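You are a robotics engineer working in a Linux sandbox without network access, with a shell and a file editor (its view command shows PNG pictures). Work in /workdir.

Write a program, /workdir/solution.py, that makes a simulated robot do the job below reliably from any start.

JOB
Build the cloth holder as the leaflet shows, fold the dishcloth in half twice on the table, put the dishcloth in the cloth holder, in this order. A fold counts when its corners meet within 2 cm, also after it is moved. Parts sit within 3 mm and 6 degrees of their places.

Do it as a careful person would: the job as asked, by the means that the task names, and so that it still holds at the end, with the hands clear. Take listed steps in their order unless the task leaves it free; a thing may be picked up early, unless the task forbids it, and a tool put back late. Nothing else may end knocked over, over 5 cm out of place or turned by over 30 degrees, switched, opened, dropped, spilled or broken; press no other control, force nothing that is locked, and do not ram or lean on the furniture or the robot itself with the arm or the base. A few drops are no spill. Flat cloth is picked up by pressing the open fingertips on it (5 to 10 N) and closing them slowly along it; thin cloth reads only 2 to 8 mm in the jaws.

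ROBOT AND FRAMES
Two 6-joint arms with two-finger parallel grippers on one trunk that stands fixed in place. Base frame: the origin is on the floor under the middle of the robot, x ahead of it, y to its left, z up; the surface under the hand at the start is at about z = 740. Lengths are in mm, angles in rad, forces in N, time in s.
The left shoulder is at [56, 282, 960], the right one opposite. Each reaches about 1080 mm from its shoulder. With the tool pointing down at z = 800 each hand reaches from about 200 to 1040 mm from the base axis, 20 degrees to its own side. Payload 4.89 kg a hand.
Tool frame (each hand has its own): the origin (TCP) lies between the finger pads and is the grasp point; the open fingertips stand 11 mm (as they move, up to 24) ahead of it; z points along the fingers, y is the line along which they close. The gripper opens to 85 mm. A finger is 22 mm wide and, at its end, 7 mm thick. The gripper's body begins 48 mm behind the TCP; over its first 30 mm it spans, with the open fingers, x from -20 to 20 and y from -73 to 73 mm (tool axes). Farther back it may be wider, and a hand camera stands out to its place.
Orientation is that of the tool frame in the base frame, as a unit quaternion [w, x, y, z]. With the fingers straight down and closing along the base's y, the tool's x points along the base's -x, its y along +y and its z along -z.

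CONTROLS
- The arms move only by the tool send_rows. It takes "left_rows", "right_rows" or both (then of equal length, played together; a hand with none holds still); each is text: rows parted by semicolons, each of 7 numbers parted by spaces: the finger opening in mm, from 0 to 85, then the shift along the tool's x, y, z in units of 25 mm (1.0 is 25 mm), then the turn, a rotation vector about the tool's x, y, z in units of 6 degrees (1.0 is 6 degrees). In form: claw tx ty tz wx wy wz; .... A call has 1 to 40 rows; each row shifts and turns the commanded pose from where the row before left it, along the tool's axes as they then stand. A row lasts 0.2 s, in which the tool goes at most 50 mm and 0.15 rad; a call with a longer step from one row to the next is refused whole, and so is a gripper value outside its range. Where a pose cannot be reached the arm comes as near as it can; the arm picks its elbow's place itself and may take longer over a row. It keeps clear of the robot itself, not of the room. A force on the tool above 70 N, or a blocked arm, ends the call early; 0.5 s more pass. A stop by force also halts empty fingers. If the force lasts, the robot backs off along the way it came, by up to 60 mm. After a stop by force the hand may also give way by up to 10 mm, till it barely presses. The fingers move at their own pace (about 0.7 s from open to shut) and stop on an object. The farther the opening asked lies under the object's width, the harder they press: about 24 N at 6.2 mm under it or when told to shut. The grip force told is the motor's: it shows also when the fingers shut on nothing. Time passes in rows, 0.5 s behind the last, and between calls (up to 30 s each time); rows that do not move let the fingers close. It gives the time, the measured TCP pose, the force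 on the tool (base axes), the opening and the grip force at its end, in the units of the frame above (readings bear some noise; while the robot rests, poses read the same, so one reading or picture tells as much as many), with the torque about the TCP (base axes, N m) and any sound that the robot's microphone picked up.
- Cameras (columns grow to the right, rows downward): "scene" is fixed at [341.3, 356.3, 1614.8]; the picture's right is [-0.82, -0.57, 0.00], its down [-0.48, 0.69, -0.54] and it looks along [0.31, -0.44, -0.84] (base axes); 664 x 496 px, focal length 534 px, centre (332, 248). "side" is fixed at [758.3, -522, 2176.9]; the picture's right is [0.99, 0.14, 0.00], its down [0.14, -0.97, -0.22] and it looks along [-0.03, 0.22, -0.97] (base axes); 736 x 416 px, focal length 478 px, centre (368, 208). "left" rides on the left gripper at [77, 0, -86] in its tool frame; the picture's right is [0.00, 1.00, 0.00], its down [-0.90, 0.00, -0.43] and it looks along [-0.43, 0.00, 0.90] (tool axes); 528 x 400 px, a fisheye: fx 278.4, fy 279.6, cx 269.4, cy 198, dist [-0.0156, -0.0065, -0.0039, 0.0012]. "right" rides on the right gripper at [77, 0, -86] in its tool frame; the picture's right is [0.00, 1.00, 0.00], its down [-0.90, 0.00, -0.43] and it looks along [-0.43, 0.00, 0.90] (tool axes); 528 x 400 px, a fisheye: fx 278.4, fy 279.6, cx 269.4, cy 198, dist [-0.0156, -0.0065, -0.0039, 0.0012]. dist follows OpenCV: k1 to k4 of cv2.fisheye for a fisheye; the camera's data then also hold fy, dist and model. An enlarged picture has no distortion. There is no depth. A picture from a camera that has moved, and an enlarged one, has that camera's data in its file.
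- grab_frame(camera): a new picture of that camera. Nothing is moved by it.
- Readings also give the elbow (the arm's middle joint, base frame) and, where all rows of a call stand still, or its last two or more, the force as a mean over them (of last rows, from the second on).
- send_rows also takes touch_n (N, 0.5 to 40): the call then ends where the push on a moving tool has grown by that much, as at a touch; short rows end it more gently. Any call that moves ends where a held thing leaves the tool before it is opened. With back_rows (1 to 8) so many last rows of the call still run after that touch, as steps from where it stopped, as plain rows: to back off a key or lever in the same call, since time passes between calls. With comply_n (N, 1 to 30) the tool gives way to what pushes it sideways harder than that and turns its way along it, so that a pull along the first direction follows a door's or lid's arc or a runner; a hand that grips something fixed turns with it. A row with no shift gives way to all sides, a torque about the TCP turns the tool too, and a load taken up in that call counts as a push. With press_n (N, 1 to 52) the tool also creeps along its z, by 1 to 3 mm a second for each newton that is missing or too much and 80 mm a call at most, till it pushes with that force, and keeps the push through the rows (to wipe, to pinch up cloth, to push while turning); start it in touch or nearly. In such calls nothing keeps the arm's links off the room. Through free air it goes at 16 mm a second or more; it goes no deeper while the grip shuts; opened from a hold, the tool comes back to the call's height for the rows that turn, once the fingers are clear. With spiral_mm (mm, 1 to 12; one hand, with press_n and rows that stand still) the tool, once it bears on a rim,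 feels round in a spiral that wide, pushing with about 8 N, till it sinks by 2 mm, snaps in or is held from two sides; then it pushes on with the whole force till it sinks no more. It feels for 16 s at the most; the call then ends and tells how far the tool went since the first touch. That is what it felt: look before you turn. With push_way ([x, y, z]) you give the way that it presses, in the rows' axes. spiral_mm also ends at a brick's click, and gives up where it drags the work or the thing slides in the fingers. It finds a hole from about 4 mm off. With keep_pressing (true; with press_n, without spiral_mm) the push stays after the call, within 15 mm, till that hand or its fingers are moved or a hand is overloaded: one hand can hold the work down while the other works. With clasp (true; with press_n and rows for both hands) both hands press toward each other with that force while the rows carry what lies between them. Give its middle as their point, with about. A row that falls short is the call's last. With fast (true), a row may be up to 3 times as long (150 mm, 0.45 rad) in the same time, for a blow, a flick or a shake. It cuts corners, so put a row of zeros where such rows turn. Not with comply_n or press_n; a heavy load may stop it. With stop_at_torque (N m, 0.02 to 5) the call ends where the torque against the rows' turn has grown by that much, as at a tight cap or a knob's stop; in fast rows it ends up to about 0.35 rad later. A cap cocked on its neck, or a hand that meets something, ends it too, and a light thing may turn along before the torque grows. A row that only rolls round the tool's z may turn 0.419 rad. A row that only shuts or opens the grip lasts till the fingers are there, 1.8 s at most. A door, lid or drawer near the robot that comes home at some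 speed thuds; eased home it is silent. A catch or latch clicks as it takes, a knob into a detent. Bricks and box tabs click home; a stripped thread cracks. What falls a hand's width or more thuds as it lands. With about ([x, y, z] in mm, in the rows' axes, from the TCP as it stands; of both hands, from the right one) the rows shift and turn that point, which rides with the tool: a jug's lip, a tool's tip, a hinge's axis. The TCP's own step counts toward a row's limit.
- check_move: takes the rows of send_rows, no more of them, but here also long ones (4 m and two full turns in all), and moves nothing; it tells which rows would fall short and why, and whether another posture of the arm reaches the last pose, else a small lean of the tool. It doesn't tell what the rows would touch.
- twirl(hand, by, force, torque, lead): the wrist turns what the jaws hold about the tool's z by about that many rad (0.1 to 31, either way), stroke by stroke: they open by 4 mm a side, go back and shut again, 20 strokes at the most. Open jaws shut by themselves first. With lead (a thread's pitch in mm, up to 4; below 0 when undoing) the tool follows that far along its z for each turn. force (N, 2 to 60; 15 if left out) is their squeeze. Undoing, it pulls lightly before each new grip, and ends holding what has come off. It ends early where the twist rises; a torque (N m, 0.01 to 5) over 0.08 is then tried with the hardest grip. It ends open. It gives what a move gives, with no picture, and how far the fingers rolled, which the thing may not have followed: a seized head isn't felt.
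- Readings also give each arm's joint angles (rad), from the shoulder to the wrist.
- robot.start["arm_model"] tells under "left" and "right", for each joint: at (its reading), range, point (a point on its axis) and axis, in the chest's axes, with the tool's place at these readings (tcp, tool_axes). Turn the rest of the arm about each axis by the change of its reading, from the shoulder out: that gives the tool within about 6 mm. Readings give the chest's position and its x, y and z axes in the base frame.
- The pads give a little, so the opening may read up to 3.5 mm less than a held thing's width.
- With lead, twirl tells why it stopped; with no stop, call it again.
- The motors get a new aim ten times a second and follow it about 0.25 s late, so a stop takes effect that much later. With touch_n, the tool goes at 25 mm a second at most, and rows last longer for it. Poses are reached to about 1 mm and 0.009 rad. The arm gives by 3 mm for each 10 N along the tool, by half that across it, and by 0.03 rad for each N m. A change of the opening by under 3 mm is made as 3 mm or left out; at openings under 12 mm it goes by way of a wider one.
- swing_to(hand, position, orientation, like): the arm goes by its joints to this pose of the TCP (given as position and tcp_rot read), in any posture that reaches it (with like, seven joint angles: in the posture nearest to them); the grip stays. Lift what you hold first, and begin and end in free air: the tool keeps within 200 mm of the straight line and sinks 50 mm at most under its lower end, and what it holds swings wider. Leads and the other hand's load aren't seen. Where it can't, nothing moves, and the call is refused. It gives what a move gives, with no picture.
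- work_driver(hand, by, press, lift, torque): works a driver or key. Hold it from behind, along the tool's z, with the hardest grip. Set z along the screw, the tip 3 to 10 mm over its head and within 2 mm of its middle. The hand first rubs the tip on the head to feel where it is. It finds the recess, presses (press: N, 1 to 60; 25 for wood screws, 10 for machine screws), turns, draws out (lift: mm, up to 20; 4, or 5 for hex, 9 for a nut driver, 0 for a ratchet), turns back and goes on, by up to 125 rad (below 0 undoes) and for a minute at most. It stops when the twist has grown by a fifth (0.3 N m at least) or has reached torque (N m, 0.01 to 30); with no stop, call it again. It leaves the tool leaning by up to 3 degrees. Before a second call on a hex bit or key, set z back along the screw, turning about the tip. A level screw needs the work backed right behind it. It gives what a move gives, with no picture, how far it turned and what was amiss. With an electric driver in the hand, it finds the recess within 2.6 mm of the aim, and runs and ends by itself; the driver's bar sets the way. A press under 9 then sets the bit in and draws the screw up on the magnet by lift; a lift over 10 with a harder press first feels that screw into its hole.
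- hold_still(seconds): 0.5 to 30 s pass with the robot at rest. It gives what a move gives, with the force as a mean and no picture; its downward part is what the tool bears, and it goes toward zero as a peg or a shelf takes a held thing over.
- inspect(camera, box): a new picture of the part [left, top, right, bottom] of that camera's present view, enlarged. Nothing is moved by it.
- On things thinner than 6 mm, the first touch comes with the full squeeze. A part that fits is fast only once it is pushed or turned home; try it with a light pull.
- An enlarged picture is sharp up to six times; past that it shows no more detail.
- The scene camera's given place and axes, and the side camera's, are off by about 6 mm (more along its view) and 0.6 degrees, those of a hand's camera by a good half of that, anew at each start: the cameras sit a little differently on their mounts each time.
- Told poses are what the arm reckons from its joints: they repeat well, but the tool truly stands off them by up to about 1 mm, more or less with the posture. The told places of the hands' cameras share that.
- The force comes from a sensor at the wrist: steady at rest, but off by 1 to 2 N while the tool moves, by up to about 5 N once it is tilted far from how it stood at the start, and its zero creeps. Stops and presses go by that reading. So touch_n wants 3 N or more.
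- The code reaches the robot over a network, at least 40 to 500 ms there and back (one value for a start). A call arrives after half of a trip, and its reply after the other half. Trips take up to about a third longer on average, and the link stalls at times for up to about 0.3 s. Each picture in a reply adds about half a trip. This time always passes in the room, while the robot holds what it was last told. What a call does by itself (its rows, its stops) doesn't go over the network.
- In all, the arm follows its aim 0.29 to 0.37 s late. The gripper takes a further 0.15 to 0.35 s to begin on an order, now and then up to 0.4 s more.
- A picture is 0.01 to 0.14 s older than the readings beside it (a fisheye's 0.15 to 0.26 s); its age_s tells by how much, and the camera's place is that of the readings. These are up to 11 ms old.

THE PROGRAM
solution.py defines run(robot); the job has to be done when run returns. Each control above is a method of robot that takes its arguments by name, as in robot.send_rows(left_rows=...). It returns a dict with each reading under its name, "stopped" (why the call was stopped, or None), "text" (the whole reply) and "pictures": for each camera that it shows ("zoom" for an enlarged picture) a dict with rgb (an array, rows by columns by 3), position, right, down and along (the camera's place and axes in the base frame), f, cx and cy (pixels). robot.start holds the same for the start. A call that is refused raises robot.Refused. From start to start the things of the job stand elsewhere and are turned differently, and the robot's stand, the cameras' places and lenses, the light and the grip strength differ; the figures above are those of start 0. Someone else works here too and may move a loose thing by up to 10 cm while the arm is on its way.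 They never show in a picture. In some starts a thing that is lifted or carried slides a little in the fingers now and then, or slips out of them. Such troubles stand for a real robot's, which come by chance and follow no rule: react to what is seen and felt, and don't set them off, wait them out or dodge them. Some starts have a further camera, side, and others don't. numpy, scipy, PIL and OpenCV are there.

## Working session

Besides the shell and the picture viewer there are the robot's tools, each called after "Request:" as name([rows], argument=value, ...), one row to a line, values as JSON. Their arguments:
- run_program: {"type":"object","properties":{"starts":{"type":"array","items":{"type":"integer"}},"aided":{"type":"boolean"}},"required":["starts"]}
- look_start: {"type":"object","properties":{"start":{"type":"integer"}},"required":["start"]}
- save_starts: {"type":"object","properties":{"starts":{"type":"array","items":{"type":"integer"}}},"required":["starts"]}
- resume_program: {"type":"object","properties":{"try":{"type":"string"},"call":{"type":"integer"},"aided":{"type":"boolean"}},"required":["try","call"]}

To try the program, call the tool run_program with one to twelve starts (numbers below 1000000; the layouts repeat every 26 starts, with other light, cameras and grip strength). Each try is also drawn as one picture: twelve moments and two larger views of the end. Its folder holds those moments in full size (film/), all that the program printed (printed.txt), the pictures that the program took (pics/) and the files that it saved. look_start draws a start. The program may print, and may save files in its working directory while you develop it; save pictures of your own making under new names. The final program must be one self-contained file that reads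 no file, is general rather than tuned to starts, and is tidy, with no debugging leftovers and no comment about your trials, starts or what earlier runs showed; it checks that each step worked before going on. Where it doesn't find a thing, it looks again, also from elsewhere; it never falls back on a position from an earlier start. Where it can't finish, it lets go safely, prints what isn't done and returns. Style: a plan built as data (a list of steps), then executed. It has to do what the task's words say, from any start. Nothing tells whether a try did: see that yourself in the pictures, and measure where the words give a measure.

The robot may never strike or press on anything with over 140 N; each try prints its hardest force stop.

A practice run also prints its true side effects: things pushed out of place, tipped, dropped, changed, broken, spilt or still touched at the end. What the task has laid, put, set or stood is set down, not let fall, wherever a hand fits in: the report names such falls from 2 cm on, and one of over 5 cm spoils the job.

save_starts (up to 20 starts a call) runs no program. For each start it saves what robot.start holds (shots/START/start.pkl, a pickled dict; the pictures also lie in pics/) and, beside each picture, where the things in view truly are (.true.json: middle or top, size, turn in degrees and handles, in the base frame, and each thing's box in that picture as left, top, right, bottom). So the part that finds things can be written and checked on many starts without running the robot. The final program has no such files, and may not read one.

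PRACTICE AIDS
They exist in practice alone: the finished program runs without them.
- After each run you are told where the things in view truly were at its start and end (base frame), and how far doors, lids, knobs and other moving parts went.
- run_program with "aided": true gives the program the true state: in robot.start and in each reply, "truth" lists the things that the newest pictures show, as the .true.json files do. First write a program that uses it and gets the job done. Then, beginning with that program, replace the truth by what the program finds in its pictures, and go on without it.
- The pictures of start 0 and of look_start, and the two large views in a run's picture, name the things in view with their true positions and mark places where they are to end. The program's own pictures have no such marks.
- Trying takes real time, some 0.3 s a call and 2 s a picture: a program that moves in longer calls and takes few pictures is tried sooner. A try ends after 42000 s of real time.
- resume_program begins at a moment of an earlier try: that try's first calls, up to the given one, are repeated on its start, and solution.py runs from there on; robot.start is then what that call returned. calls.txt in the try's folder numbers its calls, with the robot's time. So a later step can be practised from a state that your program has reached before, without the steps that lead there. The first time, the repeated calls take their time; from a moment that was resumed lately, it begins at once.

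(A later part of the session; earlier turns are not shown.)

Request:
run_program(starts=[1171,1172,1174,1175,1179,1181,1183,1185,1186,1187,1189,1193])

```text
start 1171: the program ran to its end; ended at 599 s after 303 calls; force stops 0; side effects: none; picture: runs/081_start1171/film.png
truly, at the start (base frame, mm): cloth holder middle [753.0, 256.0, 754.0], turned -85.0 degrees; corner post middle [588.0, -252.0, 784.0], turned -92.0 degrees; corner post middle [648.0, -254.0, 784.0], turned -92.0 degrees; corner post middle [708.0, -256.0, 784.0], turned -92.0 degrees; corner post middle [768.0, -258.0, 784.0], turned -92.0 degrees; holder rail middle [672.0, -425.0, 757.0], turned -92.0 degrees; holder rail middle [674.0, -370.0, 757.0], turned -92.0 degrees; holder rail middle [676.0, -315.0, 757.0], turned -92.0 degrees; dishcloth middle [706.0, -31.0, 743.0], its own corners [[551.0, 127.0, 743.0], [548.0, -175.0, 745.0], [852.0, -183.0, 743.0], [854.0, 119.0, 743.0]], 100% lying open; table top [895.0, -40.0, 740.0], turned 90.0 degrees; cloth holder top [753.0, 256.0, 754.0], turned -85.0 degrees; rail board middle [675.0, -340.0, 750.0], turned -92.0 degrees
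truly, at the end (base frame, mm): cloth holder middle [728.0, 292.0, 754.0], turned -90.0 degrees; corner post middle [831.0, 397.0, 788.0], turned -91.0 degrees; corner post middle [820.0, 192.0, 785.0], turned -48.0 degrees; corner post middle [623.0, 396.0, 788.0], turned -90.0 degrees; corner post middle [938.0, 226.0, 747.0], turned -47.0 degrees; holder rail middle [672.0, -425.0, 757.0], turned -92.0 degrees; holder rail middle [674.0, -370.0, 757.0], turned -92.0 degrees; holder rail middle [676.0, -315.0, 757.0], turned -92.0 degrees; dishcloth middle [706.0, -30.0, 743.0], its own corners [[553.0, 127.0, 743.0], [548.0, -172.0, 745.0], [852.0, -182.0, 743.0], [852.0, 120.0, 743.0]], 100% lying open; table top [895.0, -40.0, 740.0], turned 90.0 degrees; cloth holder top [728.0, 292.0, 754.0], turned -90.0 degrees; rail board middle [675.0, -340.0, 750.0], turned -92.0 degrees; cloth holder leaflet middle [1005.0, -75.0, 873.0], turned -90.0 degrees
set the back left post: a move was stopped in row 6 (left hand): the held thing left the tool; the commanded pose is now the measured one
set the back right post: the post is no longer where it was seen
set the back right post: a move was stopped in row 11 (left hand): the held thing left the tool; the commanded pose is now the measured one
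set the back right post: no post stands in the socket
set the back right post: the fallen post was not gripped
set the back right post: a part is out of reach
set the back right post: a part is out of reach
set the back right post: a part is out of reach
set the back right post: a part is out of reach
set the back right post: a part is out of reach
set the back right post: a part is out of reach
Not done: set the back right post; set the front right post; put on the left rail; put on the right rail; put on the back rail; fold the dishcloth in half; turn its end to the front; fold it in half again; turn its corners to the front right; lay it into the holder; take the hands clear

start 1172: the program ran to its end; ended at 840 s after 368 calls; force stops 0; side effects: none; picture: runs/081_start1172/film.png
truly, at the start (base frame, mm): cloth holder middle [641.0, 167.0, 754.0], turned -88.0 degrees; corner post middle [505.0, -355.0, 784.0], turned -90.0 degrees; corner post middle [565.0, -355.0, 784.0], turned -90.0 degrees; corner post middle [625.0, -355.0, 784.0], turned -90.0 degrees; corner post middle [685.0, -355.0, 784.0], turned -90.0 degrees; holder rail middle [576.0, -589.0, 747.0], turned 81.0 degrees; holder rail middle [595.0, -470.0, 757.0], turned -90.0 degrees; holder rail middle [595.0, -415.0, 757.0], turned -90.0 degrees; dishcloth middle [606.0, -131.0, 743.0], its own corners [[451.0, 28.0, 743.0], [448.0, -274.0, 745.0], [752.0, -283.0, 743.0], [754.0, 19.0, 743.0]], 100% lying open; table top [795.0, -140.0, 740.0], turned 90.0 degrees; cloth holder top [641.0, 167.0, 754.0], turned -88.0 degrees; rail board middle [595.0, -440.0, 750.0], turned -90.0 degrees; cloth holder leaflet middle [924.0, -44.0, 873.0], turned -79.0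 degrees; red t-shirt middle [695.0, 567.0, 742.0], its own corners (two of the hem, then the upper outer ends) [[528.0, 335.0, 742.0], [861.0, 335.0, 742.0], [947.0, 681.0, 743.0], [442.0, 681.0, 743.0]], the middle of its top edge [695.0, 769.0, 742.0], 100% lying open
truly, at the end (base frame, mm): cloth holder middle [627.0, 198.0, 754.0], turned -90.0 degrees; corner post middle [731.0, 302.0, 788.0], turned -90.0 degrees; corner post middle [523.0, 302.0, 788.0], turned -90.0 degrees; corner post middle [731.0, 94.0, 788.0], turned -90.0 degrees; corner post middle [523.0, 94.0, 788.0], turned -90.0 degrees; holder rail middle [731.0, 198.0, 815.0], turned 0.0 degrees; holder rail middle [627.0, 94.0, 801.0], turned -90.0 degrees; holder rail middle [628.0, 301.0, 801.0], turned -90.0 degrees; dishcloth middle [627.0, 191.0, 770.0], its own corners [[550.0, 134.0, 757.0], [553.0, 133.0, 775.0], [540.0, 131.0, 768.0], [544.0, 129.0, 762.0]], 26% lying open; table top [795.0, -140.0, 740.0], turned 90.0 degrees; cloth holder top [627.0, 198.0, 754.0], turned -90.0 degrees; red t-shirt middle [695.0, 567.0, 742.0], its own corners (two of the hem, then the upper outer ends) [[528.0, 335.0, 742.0], [861.0, 335.0, 742.0], [947.0, 681.0, 743.0], [442.0, 681.0, 743.0]], the middle of its top edge [695.0, 769.0, 742.0], 100% lying open; rail board middle [595.0, -440.0, 750.0], turned -90.0 degrees
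put on the right rail: a move was stopped in row 8 (right hand): the held thing left the tool; the commanded pose is now the measured one
put on the right rail: something is in the way at the rail
put on the right rail: something is in the way at the rail
put on the back rail: a move was stopped in row 4 (right hand): the held thing left the tool; the commanded pose is now the measured one

start 1174: the program ran to its end; ended at 708 s after 299 calls; force stops 0; side effects: none; picture: runs/081_start1174/film.png
truly, at the start (base frame, mm): cloth holder middle [653.0, 244.0, 754.0], turned -92.0 degrees; corner post middle [505.0, -255.0, 784.0], turned -90.0 degrees; corner post middle [565.0, -255.0, 784.0], turned -90.0 degrees; corner post middle [625.0, -255.0, 784.0], turned -90.0 degrees; corner post middle [685.0, -255.0, 784.0], turned -90.0 degrees; holder rail middle [598.0, -509.0, 747.0], turned 73.0 degrees; holder rail middle [595.0, -370.0, 757.0], turned -90.0 degrees; holder rail middle [538.0, -298.0, 757.0], turned 91.0 degrees; dishcloth middle [606.0, -31.0, 743.0], its own corners [[451.0, 127.0, 743.0], [448.0, -175.0, 745.0], [752.0, -183.0, 743.0], [754.0, 119.0, 745.0]], 100% lying open; table top [795.0, -40.0, 740.0], turned 90.0 degrees; cloth holder top [653.0, 244.0, 754.0], turned -92.0 degrees; rail board middle [595.0, -340.0, 750.0], turned -90.0 degrees; cloth holder leaflet middle [948.0, 35.0, 873.0], turned -88.0 degrees
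truly, at the end (base frame, mm): cloth holder middle [632.0, 288.0, 754.0], turned -88.0 degrees; corner post middle [525.0, 389.0, 788.0], turned -90.0 degrees; corner post middle [733.0, 395.0, 788.0], turned -91.0 degrees; corner post middle [739.0, 188.0, 788.0], turned -91.0 degrees; corner post middle [532.0, 181.0, 788.0], turned -93.0 degrees; holder rail middle [736.0, 291.0, 815.0], turned 2.0 degrees; holder rail middle [636.0, 184.0, 801.0], turned -88.0 degrees; holder rail middle [629.0, 392.0, 801.0], turned 92.0 degrees; dishcloth middle [632.0, 282.0, 771.0], its own corners [[552.0, 226.0, 757.0], [561.0, 220.0, 774.0], [546.0, 222.0, 767.0], [551.0, 226.0, 762.0]], 26% lying open; table top [795.0, -40.0, 740.0], turned 90.0 degrees; cloth holder top [632.0, 288.0, 754.0], turned -88.0 degrees; red t-shirt middle [695.0, 666.0, 742.0], its own corners (two of the hem, then the upper outer ends) [[528.0, 435.0, 742.0], [861.0, 435.0, 742.0], [947.0, 781.0, 743.0], [443.0, 781.0, 743.0]], the middle of its top edge [695.0, 869.0, 742.0], 100% lying open; rail board middle [595.0, -340.0, 750.0], turned -90.0 degrees

start 1175: the program ran to its end; ended at 829 s after 346 calls; force stops 0; side effects: none; picture: runs/081_start1175/film.png
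truly, at the start (base frame, mm): cloth holder middle [629.0, 216.0, 754.0], turned -74.0 degrees; corner post middle [555.0, -305.0, 784.0], turned -90.0 degrees; corner post middle [615.0, -305.0, 784.0], turned -90.0 degrees; corner post middle [675.0, -305.0, 784.0], turned -90.0 degrees; corner post middle [735.0, -305.0, 784.0], turned -90.0 degrees; holder rail middle [588.0, -518.0, 755.0], turned 59.0 degrees; holder rail middle [645.0, -420.0, 757.0], turned -90.0 degrees; holder rail middle [645.0, -365.0, 757.0], turned -90.0 degrees; dishcloth middle [655.0, -81.0, 743.0], its own corners [[497.0, 74.0, 743.0], [499.0, -225.0, 745.0], [802.0, -232.0, 743.0], [800.0, 70.0, 743.0]], 100% lying open; table top [845.0, -90.0, 740.0], turned 90.0 degrees; cloth holder top [629.0, 216.0, 754.0], turned -74.0 degrees; rail board middle [645.0, -390.0, 750.0], turned -90.0 degrees
truly, at the end (base frame, mm): cloth holder middle [679.0, 236.0, 754.0], turned -88.0 degrees; corner post middle [780.0, 342.0, 788.0], turned -90.0 degrees; corner post middle [573.0, 336.0, 788.0], turned -90.0 degrees; corner post middle [787.0, 135.0, 788.0], turned -89.0 degrees; corner post middle [579.0, 129.0, 788.0], turned -71.0 degrees; holder rail middle [783.0, 239.0, 815.0], turned 2.0 degrees; holder rail middle [683.0, 132.0, 801.0], turned -88.0 degrees; holder rail middle [677.0, 339.0, 801.0], turned -88.0 degrees; dishcloth middle [683.0, 226.0, 770.0], its own corners [[612.0, 164.0, 757.0], [612.0, 165.0, 777.0], [600.0, 161.0, 765.0], [608.0, 158.0, 762.0]], 27% lying open; table top [845.0, -90.0, 740.0], turned 90.0 degrees; cloth holder top [679.0, 236.0, 754.0], turned -88.0 degrees; red t-shirt middle [745.0, 616.0, 742.0], its own corners (two of the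 hem, then the upper outer ends) [[578.0, 385.0, 742.0], [911.0, 385.0, 742.0], [997.0, 731.0, 743.0], [493.0, 731.0, 743.0]], the middle of its top edge [745.0, 819.0, 742.0], 100% lying open; rail board middle [645.0, -390.0, 750.0], turned -90.0 degrees
put on the back rail: a move was stopped in row 5 (left hand): the held thing left the tool; the commanded pose is now the measured one

start 1179: the program ran to its end; ended at 781 s after 345 calls; force stops 0; side effects: none; picture: runs/081_start1179/film.png
truly, at the start (base frame, mm): cloth holder middle [759.0, 161.0, 754.0], turned -79.0 degrees; corner post middle [655.0, -355.0, 784.0], turned -90.0 degrees; corner post middle [715.0, -355.0, 784.0], turned -90.0 degrees; corner post middle [775.0, -355.0, 784.0], turned -90.0 degrees; corner post middle [835.0, -355.0, 784.0], turned -90.0 degrees; holder rail middle [742.0, -558.0, 757.0], turned -113.0 degrees; holder rail middle [745.0, -470.0, 757.0], turned -90.0 degrees; holder rail middle [668.0, -405.0, 757.0], turned 89.0 degrees; dishcloth middle [756.0, -131.0, 743.0], its own corners [[601.0, 27.0, 743.0], [598.0, -275.0, 745.0], [902.0, -283.0, 743.0], [904.0, 19.0, 743.0]], 100% lying open; table top [945.0, -140.0, 740.0], turned 90.0 degrees; cloth holder top [759.0, 161.0, 754.0], turned -79.0 degrees; rail board middle [745.0, -440.0, 750.0], turned -90.0 degrees
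truly, at the end (base frame, mm): cloth holder middle [743.0, 187.0, 754.0], turned -89.0 degrees; corner post middle [845.0, 293.0, 788.0], turned -103.0 degrees; corner post middle [636.0, 289.0, 788.0], turned -91.0 degrees; corner post middle [849.0, 85.0, 788.0], turned -90.0 degrees; corner post middle [641.0, 81.0, 788.0], turned -91.0 degrees; holder rail middle [847.0, 190.0, 815.0], turned -179.0 degrees; holder rail middle [745.0, 83.0, 801.0], turned -89.0 degrees; holder rail middle [741.0, 291.0, 801.0], turned 91.0 degrees; dishcloth middle [742.0, 180.0, 770.0], its own corners [[663.0, 121.0, 757.0], [669.0, 122.0, 775.0], [654.0, 121.0, 768.0], [658.0, 121.0, 763.0]], 27% lying open; table top [945.0, -140.0, 740.0], turned 90.0 degrees; cloth holder top [743.0, 187.0, 754.0], turned -89.0 degrees

start 1181: the program ran to its end; ended at 751 s after 317 calls; force stops 0; side effects: none; picture: runs/081_start1181/film.png
truly, at the start (base frame, mm): cloth holder middle [700.0, 239.0, 754.0], turned -93.0 degrees; corner post middle [538.0, -259.0, 784.0], turned -89.0 degrees; corner post middle [598.0, -258.0, 784.0], turned -89.0 degrees; corner post middle [658.0, -257.0, 784.0], turned -89.0 degrees; corner post middle [718.0, -256.0, 784.0], turned -89.0 degrees; holder rail middle [595.0, -498.0, 747.0], turned 74.0 degrees; holder rail middle [629.0, -373.0, 757.0], turned -89.0 degrees; holder rail middle [629.0, -318.0, 757.0], turned -89.0 degrees; dishcloth middle [656.0, -31.0, 743.0], its own corners [[501.0, 127.0, 743.0], [498.0, -174.0, 745.0], [802.0, -183.0, 743.0], [803.0, 115.0, 758.0]], 100% lying open; table top [845.0, -40.0, 740.0], turned 90.0 degrees; cloth holder top [700.0, 239.0, 754.0], turned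 -93.0 degrees; rail board middle [629.0, -343.0, 750.0], turned -89.0 degrees
truly, at the end (base frame, mm): cloth holder middle [688.0, 297.0, 754.0], turned -87.0 degrees; corner post middle [797.0, 198.0, 788.0], turned -89.0 degrees; corner post middle [788.0, 406.0, 788.0], turned -90.0 degrees; corner post middle [580.0, 396.0, 788.0], turned -89.0 degrees; corner post middle [589.0, 188.0, 788.0], turned -90.0 degrees; holder rail middle [792.0, 302.0, 815.0], turned 3.0 degrees; holder rail middle [693.0, 193.0, 801.0], turned -87.0 degrees; holder rail middle [684.0, 401.0, 801.0], turned -87.0 degrees; dishcloth middle [690.0, 290.0, 771.0], its own corners [[619.0, 229.0, 757.0], [619.0, 229.0, 774.0], [607.0, 226.0, 767.0], [613.0, 224.0, 762.0]], 26% lying open; table top [845.0, -40.0, 740.0], turned 90.0 degrees; cloth holder top [688.0, 297.0, 754.0], turned -87.0 degrees; red t-shirt middle [745.0, 666.0, 742.0], its own corners (two of the hem, then the upper outer ends) [[578.0, 435.0, 742.0], [911.0, 435.0, 742.0], [997.0, 781.0, 743.0], [493.0, 781.0, 743.0]], the middle of its top edge [745.0, 869.0, 742.0], 100% lying open

start 1183: the program ran to its end; ended at 773 s after 360 calls; force stops 0; side effects: none; picture: runs/081_start1183/film.png
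truly, at the start (base frame, mm): cloth holder middle [835.0, 134.0, 754.0], turned -100.0 degrees; corner post middle [705.0, -305.0, 784.0], turned -90.0 degrees; corner post middle [765.0, -305.0, 784.0], turned -90.0 degrees; corner post middle [825.0, -305.0, 784.0], turned -90.0 degrees; corner post middle [885.0, -305.0, 784.0], turned -90.0 degrees; holder rail middle [783.0, -560.0, 747.0], turned 80.0 degrees; holder rail middle [728.0, -423.0, 757.0], turned -100.0 degrees; holder rail middle [795.0, -365.0, 757.0], turned -90.0 degrees; dishcloth middle [806.0, -80.0, 748.0], its own corners [[669.0, 81.0, 743.0], [649.0, -222.0, 745.0], [953.0, -230.0, 743.0], [953.0, 61.0, 756.0]], 100% lying open; table top [995.0, -90.0, 740.0], turned 90.0 degrees; cloth holder top [835.0, 134.0, 754.0], turned -100.0 degrees; rail board middle [795.0, -390.0, 750.0], turned -90.0 degrees
truly, at the end (base frame, mm): cloth holder middle [754.0, 233.0, 754.0], turned -89.0 degrees; corner post middle [856.0, 339.0, 788.0], turned -91.0 degrees; corner post middle [648.0, 334.0, 788.0], turned -90.0 degrees; corner post middle [860.0, 131.0, 788.0], turned -89.0 degrees; corner post middle [653.0, 126.0, 788.0], turned -90.0 degrees; holder rail middle [858.0, 234.0, 815.0], turned 1.0 degrees; holder rail middle [757.0, 128.0, 801.0], turned -89.0 degrees; holder rail middle [752.0, 336.0, 801.0], turned -89.0 degrees; dishcloth middle [762.0, 224.0, 774.0], its own corners [[695.0, 166.0, 757.0], [684.0, 169.0, 771.0], [675.0, 175.0, 758.0], [685.0, 172.0, 758.0]], 24% lying open; table top [995.0, -90.0, 740.0], turned 90.0 degrees; cloth holder top [754.0, 233.0, 754.0], turned -89.0 degrees

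start 1185: the program ran to its end; ended at 875 s after 351 calls; force stops 0; side effects: none; picture: runs/081_start1185/film.png
truly, at the start (base frame, mm): cloth holder middle [780.0, 251.0, 754.0], turned -94.0 degrees; corner post middle [655.0, -305.0, 784.0], turned -90.0 degrees; corner post middle [715.0, -305.0, 784.0], turned -90.0 degrees; corner post middle [775.0, -305.0, 784.0], turned -90.0 degrees; corner post middle [835.0, -305.0, 784.0], turned -90.0 degrees; holder rail middle [688.0, -530.0, 747.0], turned -99.0 degrees; holder rail middle [745.0, -420.0, 757.0], turned -90.0 degrees; holder rail middle [779.0, -357.0, 757.0], turned -97.0 degrees; dishcloth middle [756.0, -81.0, 743.0], its own corners [[601.0, 78.0, 743.0], [598.0, -224.0, 745.0], [902.0, -233.0, 743.0], [904.0, 69.0, 743.0]], 100% lying open; table top [945.0, -90.0, 740.0], turned 90.0 degrees; cloth holder top [780.0, 251.0, 754.0], turned -94.0 degrees; rail board middle [745.0, -390.0, 750.0], turned -90.0 degrees
truly, at the end (base frame, mm): cloth holder middle [761.0, 245.0, 754.0], turned -88.0 degrees; corner post middle [863.0, 352.0, 788.0], turned -89.0 degrees; corner post middle [654.0, 346.0, 788.0], turned -90.0 degrees; corner post middle [868.0, 143.0, 788.0], turned -90.0 degrees; corner post middle [661.0, 138.0, 788.0], turned -90.0 degrees; holder rail middle [866.0, 248.0, 815.0], turned -178.0 degrees; holder rail middle [764.0, 140.0, 801.0], turned -89.0 degrees; holder rail middle [758.0, 349.0, 801.0], turned -88.0 degrees; dishcloth middle [759.0, 239.0, 770.0], its own corners [[685.0, 178.0, 757.0], [688.0, 176.0, 774.0], [675.0, 177.0, 767.0], [678.0, 178.0, 762.0]], 26% lying open; table top [945.0, -90.0, 740.0], turned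 90.0 degrees; cloth holder top [761.0, 245.0, 754.0], turned -88.0 degrees
put on the right rail: the rail was moved
put on the back rail: a move was stopped in row 6 (left hand): the held thing left the tool; the commanded pose is now the measured one

start 1186: the program ran to its end; ended at 695 s after 314 calls; force stops 0; side effects: none; picture: runs/081_start1186/film.png
truly, at the start (base frame, mm): cloth holder middle [649.0, 183.0, 754.0], turned -103.0 degrees; corner post middle [555.0, -355.0, 784.0], turned -90.0 degrees; corner post middle [615.0, -355.0, 784.0], turned -90.0 degrees; corner post middle [675.0, -355.0, 784.0], turned -90.0 degrees; corner post middle [735.0, -355.0, 784.0], turned -90.0 degrees; holder rail middle [604.0, -611.0, 754.0], turned -11.0 degrees; holder rail middle [591.0, -457.0, 757.0], turned 89.0 degrees; holder rail middle [645.0, -415.0, 757.0], turned -90.0 degrees; dishcloth middle [656.0, -131.0, 743.0], its own corners [[501.0, 27.0, 743.0], [498.0, -275.0, 745.0], [802.0, -283.0, 743.0], [804.0, 19.0, 743.0]], 100% lying open; table top [845.0, -140.0, 740.0], turned 90.0 degrees; cloth holder top [649.0, 183.0, 754.0], turned -103.0 degrees; rail board middle [645.0, -440.0, 750.0], turned -90.0 degrees; cloth holder leaflet middle [1001.0, -161.0, 873.0], turned -78.0 degrees
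truly, at the end (base frame, mm): cloth holder middle [681.0, 190.0, 754.0], turned -93.0 degrees; corner post middle [791.0, 289.0, 788.0], turned -91.0 degrees; corner post middle [583.0, 299.0, 788.0], turned -90.0 degrees; corner post middle [780.0, 81.0, 788.0], turned -89.0 degrees; corner post middle [572.0, 91.0, 788.0], turned -90.0 degrees; holder rail middle [786.0, 185.0, 815.0], turned -3.0 degrees; holder rail middle [676.0, 86.0, 801.0], turned 87.0 degrees; holder rail middle [686.0, 294.0, 801.0], turned -93.0 degrees; dishcloth middle [679.0, 185.0, 770.0], its own corners [[597.0, 136.0, 757.0], [601.0, 134.0, 774.0], [588.0, 135.0, 768.0], [591.0, 135.0, 762.0]], 27% lying open; table top [845.0, -140.0, 740.0], turned 90.0 degrees; cloth holder top [681.0, 190.0, 754.0], turned -93.0 degrees; rail board middle [645.0, -440.0, 750.0], turned -90.0 degrees; red t-shirt middle [745.0, 566.0, 742.0], its own corners (two of the hem, then the upper outer ends) [[578.0, 335.0, 742.0], [911.0, 335.0, 742.0], [997.0, 681.0, 743.0], [493.0, 681.0, 743.0]], the middle of its top edge [745.0, 769.0, 742.0], 100% lying open

start 1187: the program ran to its end; ended at 813 s after 341 calls; force stops 0; side effects: none; picture: runs/081_start1187/film.png
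truly, at the start (base frame, mm): cloth holder middle [869.0, 203.0, 754.0], turned -94.0 degrees; corner post middle [712.0, -346.0, 784.0], turned -95.0 degrees; corner post middle [772.0, -351.0, 784.0], turned -95.0 degrees; corner post middle [832.0, -356.0, 784.0], turned -95.0 degrees; corner post middle [891.0, -362.0, 784.0], turned -95.0 degrees; holder rail middle [737.0, -607.0, 753.0], turned -140.0 degrees; holder rail middle [792.0, -468.0, 757.0], turned -95.0 degrees; holder rail middle [797.0, -414.0, 757.0], turned -95.0 degrees; dishcloth middle [806.0, -131.0, 743.0], its own corners [[651.0, 28.0, 743.0], [648.0, -274.0, 745.0], [952.0, -283.0, 743.0], [954.0, 19.0, 743.0]], 100% lying open; table top [995.0, -140.0, 740.0], turned 90.0 degrees; cloth holder top [869.0, 203.0, 754.0], turned -94.0 degrees; rail board middle [794.0, -439.0, 750.0], turned -95.0 degrees
truly, at the end (base frame, mm): cloth holder middle [744.0, 187.0, 754.0], turned -89.0 degrees; corner post middle [846.0, 293.0, 788.0], turned -95.0 degrees; corner post middle [638.0, 288.0, 788.0], turned -95.0 degrees; corner post middle [851.0, 86.0, 788.0], turned -96.0 degrees; corner post middle [643.0, 80.0, 788.0], turned -95.0 degrees; holder rail middle [849.0, 189.0, 815.0], turned -179.0 degrees; holder rail middle [747.0, 83.0, 801.0], turned -89.0 degrees; holder rail middle [741.0, 291.0, 801.0], turned -89.0 degrees; dishcloth middle [746.0, 175.0, 770.0], its own corners [[677.0, 106.0, 757.0], [670.0, 120.0, 774.0], [663.0, 113.0, 765.0], [671.0, 108.0, 762.0]], 26% lying open; table top [995.0, -140.0, 740.0], turned 90.0 degrees; cloth holder top [744.0, 187.0, 754.0], turned -89.0 degrees

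start 1189: the program ran to its end; ended at 950 s after 408 calls; force stops 0; side effects: none; picture: runs/081_start1189/film.png
truly, at the start (base frame, mm): cloth holder middle [827.0, 192.0, 754.0], turned -56.0 degrees; corner post middle [687.0, -307.0, 784.0], turned -95.0 degrees; corner post middle [747.0, -313.0, 784.0], turned -95.0 degrees; corner post middle [807.0, -318.0, 784.0], turned -95.0 degrees; corner post middle [867.0, -323.0, 784.0], turned -95.0 degrees; holder rail middle [729.0, -557.0, 753.0], turned -123.0 degrees; holder rail middle [767.0, -430.0, 757.0], turned -95.0 degrees; holder rail middle [647.0, -262.0, 756.0], turned 2.0 degrees; dishcloth middle [805.0, -80.0, 745.0], its own corners [[657.0, 80.0, 743.0], [655.0, -219.0, 759.0], [952.0, -231.0, 743.0], [947.0, 72.0, 743.0]], 100% lying open; table top [995.0, -90.0, 740.0], turned 90.0 degrees; cloth holder top [827.0, 192.0, 754.0], turned -56.0 degrees; rail board middle [770.0, -400.0, 750.0], turned -95.0 degrees
truly, at the end (base frame, mm): cloth holder middle [756.0, 233.0, 754.0], turned -88.0 degrees; corner post middle [856.0, 341.0, 788.0], turned -98.0 degrees; corner post middle [648.0, 333.0, 788.0], turned -82.0 degrees; corner post middle [863.0, 133.0, 788.0], turned -101.0 degrees; corner post middle [656.0, 125.0, 788.0], turned -100.0 degrees; holder rail middle [859.0, 237.0, 815.0], turned -178.0 degrees; holder rail middle [760.0, 129.0, 801.0], turned -88.0 degrees; holder rail middle [751.0, 337.0, 801.0], turned 92.0 degrees; dishcloth middle [757.0, 225.0, 771.0], its own corners [[688.0, 161.0, 757.0], [685.0, 163.0, 773.0], [674.0, 170.0, 764.0], [680.0, 162.0, 762.0]], 25% lying open; table top [995.0, -90.0, 740.0], turned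 90.0 degrees; cloth holder top [756.0, 233.0, 754.0], turned -88.0 degrees
set the front left post: a move was stopped in row 9 (left hand): the held thing left the tool; the commanded pose is now the measured one

start 1193: the program ran to its end; ended at 704 s after 317 calls; force stops 0; side effects: none; picture: runs/081_start1193/film.png
truly, at the start (base frame, mm): cloth holder middle [680.0, 167.0, 754.0], turned -72.0 degrees; corner post middle [555.0, -255.0, 784.0], turned -90.0 degrees; corner post middle [615.0, -255.0, 784.0], turned -90.0 degrees; corner post middle [675.0, -255.0, 784.0], turned -90.0 degrees; corner post middle [735.0, -255.0, 784.0], turned -90.0 degrees; holder rail middle [584.0, -484.0, 747.0], turned -89.0 degrees; holder rail middle [645.0, -370.0, 757.0], turned -90.0 degrees; holder rail middle [645.0, -315.0, 757.0], turned -90.0 degrees; dishcloth middle [656.0, -30.0, 748.0], its own corners [[508.0, 126.0, 743.0], [498.0, -170.0, 745.0], [800.0, -181.0, 743.0], [799.0, 114.0, 775.0]], 100% lying open; table top [845.0, -40.0, 740.0], turned 90.0 degrees; cloth holder top [680.0, 167.0, 754.0], turned -72.0 degrees; rail board middle [645.0, -340.0, 750.0], turned -90.0 degrees; red t-shirt middle [745.0, 666.0, 742.0], its own corners (two of the hem, then the upper outer ends) [[578.0, 435.0, 742.0], [911.0, 435.0, 742.0], [997.0, 781.0, 743.0], [493.0, 781.0, 743.0]], the middle of its top edge [745.0, 869.0, 742.0], 100% lying open; cloth holder leaflet middle [1020.0, 103.0, 873.0], turned -72.0 degrees
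truly, at the end (base frame, mm): cloth holder middle [672.0, 288.0, 754.0], turned -93.0 degrees; corner post middle [780.0, 387.0, 788.0], turned -90.0 degrees; corner post middle [573.0, 396.0, 788.0], turned -90.0 degrees; corner post middle [771.0, 179.0, 788.0], turned -91.0 degrees; corner post middle [564.0, 189.0, 788.0], turned -90.0 degrees; holder rail middle [776.0, 283.0, 815.0], turned 178.0 degrees; holder rail middle [667.0, 184.0, 801.0], turned -93.0 degrees; holder rail middle [676.0, 392.0, 801.0], turned -92.0 degrees; dishcloth middle [673.0, 274.0, 769.0], its own corners [[599.0, 215.0, 757.0], [591.0, 228.0, 776.0], [584.0, 215.0, 765.0], [594.0, 209.0, 764.0]], 28% lying open; table top [845.0, -40.0, 740.0], turned 90.0 degrees; cloth holder top [672.0, 288.0, 754.0], turned -93.0 degrees; red t-shirt middle [745.0, 666.0, 742.0], its own corners (two of the hem, then the upper outer ends) [[578.0, 435.0, 742.0], [911.0, 435.0, 742.0], [997.0, 781.0, 743.0], [493.0, 781.0, 743.0]], the middle of its top edge [745.0, 869.0, 742.0], 100% lying open
```

```bash
cd /workdir && ls dev dev/src && wc -l dev/src/*.py solution.py && ls runs | tail -30 && cat runs/081_start1171/printed.txt && cat runs/081_start1183/printed.txt
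```

```text
dev:
bl.py
c_bench_rock.bak
cal.pkl
cl.py
colstat.py
drop.py
e1.py
e10.py
e11.py
e12.py
e13.py
e14.py
e15.py
e16.py
e2.py
e3.py
e4.py
e5.py
e6.py
e7.py
e8.py
e9.py
ed.py
exp_mid.py
f10.py
f11.py
f12.py
f13.py
f14.py
f15.py
f2.py
f3.py
f4.py
f5.py
f6.py
f7.py
f8.py
f9.py
fast.py
fs.py
geo.py
hk.py
hook.py
lay.py
lg.py
mk.sh
nobuild.py
nocloth.py
rdrop.py
res.py
rg.py
rl.py
rm.py
room.py
rtip.py
sheet.py
shim.py
show.py
sm.py
solution_080.py
src
src_057
src_067
src_072
src_076
src_077
src_080
src_pinch2
src_sideD
t1.py
t10.py
t2.py
t3.py
t4.py
t5.py
t6.py
t7.py
t8.py
t9.py
tap.py
tile.py
truths.py
v.py
x14.py
xc.py
xd.py
xe.py
xf.py
xlib.py
xp.py

dev/src:
a_core.py
b_vision.py
c_bench.py
d_build.py
e_cloth.py
z_plan.py
   282 dev/src/a_core.py
   422 dev/src/b_vision.py
   223 dev/src/c_bench.py
   341 dev/src/d_build.py
   214 dev/src/e_cloth.py
    64 dev/src/z_plan.py
  1546 solution.py
  3092 total
077_start1164
077_start1165
077_start1166
077_start1167
078_start1158
079_start1158
080_start1168
080_start1169
080_start1170
080_start1176
080_start1177
080_start1180
080_start1182
080_start1184
080_start1188
080_start1190
080_start1191
080_start1210
081_start1171
081_start1172
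081_start1174
081_start1175
081_start1179
081_start1181
081_start1183
081_start1185
081_start1186
081_start1187
081_start1189
081_start1193
set the back left post: a move was stopped in row 6 (left hand): the held thing left the tool; the commanded pose is now the measured one
set the back right post: the post is no longer where it was seen
set the back right post: a move was stopped in row 11 (left hand): the held thing left the tool; the commanded pose is now the measured one
set the back right post: no post stands in the socket
set the back right post: the fallen post was not gripped
set the back right post: a part is out of reach
set the back right post: a part is out of reach
set the back right post: a part is out of reach
set the back right post: a part is out of reach
set the back right post: a part is out of reach
set the back right post: a part is out of reach
Not done: set the back right post; set the front right post; put on the left rail; put on the right rail; put on the back rail; fold the dishcloth in half; turn its end to the front; fold it in half again; turn its corners to the front right; lay it into the holder; take the hands clear
```

```bash
cd /workdir && cat dev/src/a_core.py dev/src/z_plan.py
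```

```text
"""Builds the cloth holder, folds the dishcloth in half twice and lays it in the holder.

Everything is found with the two hand cameras. Lengths are in mm and angles in rad, in the base frame.
"""
import cv2
import numpy as np
from scipy import ndimage
from scipy.optimize import least_squares
from scipy.spatial.transform import Rotation

HANDS = ('left', 'right')
UP = np.array([0.0, 0.0, 1.0])
TABLE = 740.0
TRAVEL = TABLE + 150        # TCP height at which an empty hand clears the parts
WRIST_TO_TCP = 242.0
WRIST_REACH = 892.0         # safe distance of the wrist from the arm's first joint
FINGER_LINE = 0.06          # slope of the camera ray below which the fingers hide the view
SIGHT = 0.12                # angle from the tool's z to the middle of the free view


class Trouble(Exception):
    """A step went wrong; another attempt may mend it."""


# ---------------------------------------------------------------- geometry

def turn(rotvec):
    return Rotation.from_rotvec(rotvec).as_matrix()


def heading(angle):
    return np.array([np.cos(angle), np.sin(angle), 0.0])


def bearing(vector):
    return np.arctan2(vector[1], vector[0])


def unit(vector):
    return vector / np.linalg.norm(vector, axis=-1, keepdims=True)


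def at_height(point, z):
    return np.array([point[0], point[1], z])


def flat_distance(a, b):
    return np.hypot(a[0] - b[0], a[1] - b[1])


def wrap(angle, period=2 * np.pi):
    return (angle + period / 2) % period - period / 2


def pointing_down(yaw=0.0, lean=0.0, toward=0.0):
    """Tool axes with the fingers down, turned by yaw, their tips then leant toward a bearing."""
    return turn(lean * heading(toward - np.pi / 2)) @ turn(yaw * UP) @ np.diag([-1.0, 1.0, -1.0])


def tip_ahead(opening):
    """How far the fingertips stand ahead of the TCP."""
    return np.interp(opening, [0, 14, 36, 50, 70, 85], [24, 23.6, 21, 18.5, 15, 11])


def by_tips(tips, axes, opening=0):
    """The pose of the TCP that puts the fingertips at a place."""
    return tips - tip_ahead(opening) * axes[:, 2], axes


# ---------------------------------------------------------------- pictures

class View:
    """A picture with its camera; mount is the shift and turn by which the camera sits off its told pose."""

    def __init__(self, picture, mount, white=128):
        self.lens = picture
        self.rgb = np.float32(np.asarray(picture['rgb']) / white * 128)
        self.told = np.array(picture['position'], float)
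        self.axes = np.column_stack([picture['right'], picture['down'], picture['along']])
        self.mount = mount

    @property
    def eye(self):
        return self.told + self.axes @ self.mount[:3]

    def local(self, points, mount=None):
        mount = self.mount if mount is None else mount
        return ((points - self.told) @ self.axes - mount[:3]) @ turn(mount[3:])

    def in_line(self, point, others):
        """Tells whether the line of sight through a point passes close by one of some others."""
        return any(np.linalg.norm(np.cross(unit(point - self.eye), other - self.eye)) < 25 for other in others)

    def pixels(self, local):
        x, y, z = np.moveaxis(local, -1, 0)
        lens = self.lens
        if lens.get('model') == 'fisheye':
            radius = np.hypot(x, y) + 1e-9
            angle = np.minimum(np.arctan2(radius, z), 1.5)
            scale = angle * np.polyval([*lens['dist'][::-1], 1], angle ** 2) / radius
        else:
            scale = 1 / np.maximum(z, 1e-3)
        return lens['cx'] + lens['f'] * x * scale, lens['cy'] + lens.get('fy', lens['f']) * y * scale

    def sample(self, points, past_fingers=False):
        """The colours at a grid of points in the room, and which of these points are in free view."""
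        local = self.local(points)
        u, v = self.pixels(local)
        height, width = self.rgb.shape[:2]
        seen = (u > 1) & (u < width - 2) & (v > 1) & (v < height - 2)
        seen &= local[..., 2] > 0.55 * np.linalg.norm(local, axis=-1)
        if not past_fingers:
            seen &= local[..., 1] < FINGER_LINE * local[..., 2]
        return cv2.remap(self.rgb, np.float32(u - 0.5), np.float32(v - 0.5), cv2.INTER_LINEAR), seen


# ---------------------------------------------------------------- the robot

class Arms:
    """Moves the hands through poses of the base frame and takes pictures with their cameras."""

    def __init__(self, robot):
        self.robot = robot
        self.reading = robot.start
        self.claw = {hand: 85.0 for hand in HANDS}
        self.pinning = None
        self.mount = {hand: np.zeros(6) for hand in HANDS}
        self.white = {hand: 128 for hand in HANDS}
        self.first_view, self.camera, self.shoulder = {}, {}, {}
        for hand in HANDS:
            view = self.first_view[hand] = View(robot.start['pictures'][hand], self.mount[hand])
            position, axes = self.pose(hand)
            self.camera[hand] = axes.T @ (view.told - position), axes.T @ view.axes
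            self.shoulder[hand] = np.add(robot.start['chest position'], robot.start['arm_model'][hand]['point'][0])

    def pose(self, hand):
        w, x, y, z = self.reading[hand + '_tcp_rot']
        return np.array(self.reading[hand + '_position'], float), Rotation.from_quat([x, y, z, w]).as_matrix()

    def position(self, hand):
        return self.pose(hand)[0]

    def width(self, hand):
        return self.reading[hand + '_width']

    def force(self, hand):
        return np.array(self.reading[hand + '_wrist_force'])

    def slack(self, hand, position, axes):
        """How much reach the arm has to spare at a pose."""
        return WRIST_REACH - np.linalg.norm(position - WRIST_TO_TCP * axes[:, 2] - self.shoulder[hand])

    def rows(self, hand, track):
        position, axes = self.pose(hand)
        rows = []
        for next_position, next_axes, claw in track:
            shift = axes.T @ (next_position - position) / 25
            twist = Rotation.from_matrix(axes.T @ next_axes).as_rotvec() / np.radians(6)
            rows.append(' '.join('%.5f' % value for value in (claw, *shift, *twist)))
            position, axes = next_position, next_axes
        return ';'.join(rows)

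    def play(self, tracks, **options):
        """Plays (position, axes, opening) rows for one hand or both; tells whether they ran unstopped."""
        for first in range(0, max(map(len, tracks.values())), 40):
            parts = {hand: track[first:first + 40] for hand, track in tracks.items()}
            rows = {hand + '_rows': self.rows(hand, part) for hand, part in parts.items()}
            self.reading = self.robot.send_rows(**rows, **options)
            self.claw.update({hand: part[-1][2] for hand, part in parts.items()})
            if self.reading['stopped']:
                return False
        return True

    def tracks(self, ways, step, claw=None):
        """Rows that lead each hand straight from one (position, axes) of its way to the next."""
        here = {hand: self.pose(hand) for hand in ways}
        tracks = {hand: [] for hand in ways}
        for goals in zip(*ways.values()):
            legs = {hand: (goal[0] - here[hand][0], Rotation.from_matrix(here[hand][1].T @ goal[1]).as_rotvec())
                    for hand, goal in zip(ways, goals)}
            count = 1 + int(max(max(np.linalg.norm(shift) / step, np.linalg.norm(twist) / 0.14)
                                for shift, twist in legs.values()))
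            for hand, (shift, twist) in legs.items():
                opening = self.claw[hand] if claw is None else claw
                tracks[hand] += [(here[hand][0] + t * shift, here[hand][1] @ turn(t * twist), opening)
                                 for t in np.arange(1, count + 1) / count]
            here = dict(zip(ways, goals))
        return tracks

    def follow(self, ways, step=45, claw=None):
        """Leads the hands along their ways through free air and makes sure that they arrive."""
        for _ in range(2):
            if not self.play(self.tracks(ways, step, claw)):
                raise Trouble('a move was %s' % self.reading['stopped'])
            miss = max(np.linalg.norm(self.position(hand) - way[-1][0]) for hand, way in ways.items())
            if miss < 4:
                return
            if miss > 20:
                break
            ways = {hand: way[-1:] for hand, way in ways.items()}
        raise Trouble('a hand did not reach its place')

    def move(self, hand, position, axes=None, **options):
        self.follow({hand: [(position, self.pose(hand)[1] if axes is None else axes)]}, **options)

    def way_over(self, hand, position, axes, height=TRAVEL):
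        """A way that rises to a height, crosses and sinks; the wrist turns by way of its rest position."""
        here, here_axes = self.pose(hand)
        start = at_height(here, max(here[2], height))
        end = at_height(position, max(position[2], height))
        yaws = [wrap(bearing(a[:, 1] + np.cross(a[:, 0], UP)) - np.pi / 2) for a in (here_axes, axes)]
        if abs(yaws[1] - yaws[0]) > 2.5:
            halfway = pointing_down(np.mean(yaws))
        else:
            halfway = here_axes @ turn(Rotation.from_matrix(here_axes.T @ axes).as_rotvec() / 2)
        return [(start, here_axes), ((start + end) / 2, halfway), (end, axes), (position, axes)]

    def park(self, *hands):
        """Takes hands out to their own sides, clear of the work and of the other arm."""
        places = {hand: self.shoulder[hand] * (1, 1.65, 1) + (370, 0, 0) for hand in hands}
        ways = {hand: self.way_over(hand, place, pointing_down()) for hand, place in places.items()
                if flat_distance(self.position(hand), place) > 30}
        if ways:
            self.follow(ways)

    def travel(self, hand, position, axes, height=TRAVEL, **options):
        """Takes one hand over the table to a pose, after the other has made room if it is in the way."""
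        other = HANDS[hand == 'left']
        outward = np.sign(self.shoulder[other][1])
        if (self.position(other)[1] - position[1]) * outward < 330 and other != self.pinning:
            self.park(other)
        self.follow({hand: self.way_over(hand, position, axes, height)}, **options)

    def lower(self, hand, goal, axes=None, force=5, step=3):
        """Feels its way down to a position; tells whether it came to bear on something."""
        way = {hand: [(goal, self.pose(hand)[1] if axes is None else axes)]}
        unloaded = self.force(hand)
        for _ in range(3):
            arrived = self.play(self.tracks(way, step), touch_n=force)
            bearing_on = np.linalg.norm(self.force(hand) - unloaded) > (3 if arrived else 1.5)
            if arrived or bearing_on:
                return bearing_on
        return True

    def rise(self, hand):
        """Lifts an open hand off whatever it bears on; if the arm gets no farther, the hand turns upright."""
        position, axes = self.pose(hand)
        for goal_axes in (axes, axes, turn(np.cross(UP, axes[:, 2])) @ axes):
            if self.position(hand)[2] < TRAVEL - 5:
                self.play(self.tracks({hand: [(at_height(position, TRAVEL), goal_axes)]}, 20))

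    def grip(self, hands, openings, **options):
        return self.play({hand: [(*self.pose(hand), opening) for opening in openings] for hand in hands}, **options)

    def snap(self, hand, target=None, radius=None):
        """The whole picture of a hand's camera, or an enlarged one of a target."""
        if target is None:
            return View(self.robot.grab_frame(camera=hand)['pictures'][hand], self.mount[hand], self.white[hand])
        position, axes = self.pose(hand)
        place, camera_axes = self.camera[hand]
        whole = self.first_view[hand]
        local = ((target - position) @ axes - place) @ camera_axes
        size = np.array(whole.rgb.shape[1::-1])
        middle = np.clip(whole.pixels(local), 20, size - 20)
        half = whole.lens['f'] * np.arctan(radius / np.linalg.norm(local))
        box = [int(value) for value in (*np.maximum(middle - half, 0), *np.minimum(middle + half, size))]
        return View(self.robot.inspect(camera=hand, box=box)['pictures']['zoom'], self.mount[hand], self.white[hand])

    def viewpoint(self, hand, target, distance, yaw=0.0, slant=0.0):
        """A pose that puts the target in the middle of the free view, as steep as the arm's reach allows."""
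        sight = np.array([-np.sin(SIGHT), 0, np.cos(SIGHT)])
        outward = bearing(target - self.shoulder[hand])
        for lean in np.arange(0, 0.9, 0.05):
            axes = turn(lean * heading(outward - np.pi / 2)) @ pointing_down(yaw, slant, yaw)
            position = target - axes @ (self.camera[hand][0] + distance * sight)
            if self.slack(hand, position, axes) > 10:
                break
        return position, axes

    def look(self, hand, target, radius, distance, yaw=0.0, slant=0.0):
        self.travel(hand, *self.viewpoint(hand, target, distance, yaw, slant))
        return self.snap(hand, target, radius) if radius else self.snap(hand)


# ---------------------------------------------------------------- the plan

def stand_clear(bench):
    bench.arms.park(*HANDS)


PLAN = [
    ('find the things', survey),
    ('slide the base clear of the dishcloth', make_room),
    ('calibrate the left camera', calibrate, 'left'),
    ('calibrate the right camera', calibrate, 'right'),
    ('set the back left post', fit_post, (1, 1)),
    ('set the front left post', fit_post, (-1, 1)),
    ('set the back right post', fit_post, (1, -1)),
    ('set the front right post', fit_post, (-1, -1)),
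    ('put on the left rail', fit_rail, (0, 1)),
    ('put on the right rail', fit_rail, (0, -1)),
    ('put on the back rail', fit_rail, (1, 0)),
    ('fold the dishcloth in half', first_fold),
    ('turn its end to the front', turn_cloth, np.pi / 2),
    ('fold it in half again', second_fold),
    ('turn its corners to the front right', turn_cloth, -3 * np.pi / 4),
    ('lay it into the holder', stow_cloth),
    ('take the hands clear', stand_clear),
]
ATTEMPTS = 10


def let_go(bench):
    """Sets down whatever a hand still holds, opens it and lifts it clear."""
    arms = bench.arms
    bench.posts, bench.rails = [], []
    for hand in HANDS:
        if arms.claw[hand] == 0:
            bench.lost.insert(0, arms.position(hand))
            if arms.width(hand) > 1.5:
                arms.lower(hand, at_height(arms.position(hand), TABLE + 25), step=5)
            arms.grip([hand], [40])
        arms.rise(hand)
    unpin_cloth(bench)


def carry_out(bench, name, action, *arguments):
    for _ in range(ATTEMPTS):
        try:
            action(bench, *arguments)
            return True
        except (Trouble, ValueError, bench.arms.robot.Refused) as trouble:
            print('%s: %s' % (name, trouble))
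        try:
            let_go(bench)
        except (Trouble, ValueError, bench.arms.robot.Refused) as trouble:
            print('letting go: %s' % trouble)
    return False


def run(robot):
    bench = Bench(robot)
    for index, step in enumerate(PLAN):
        if not carry_out(bench, *step):
            print('Not done: ' + '; '.join(name for name, *_ in PLAN[index:]))
            return
```

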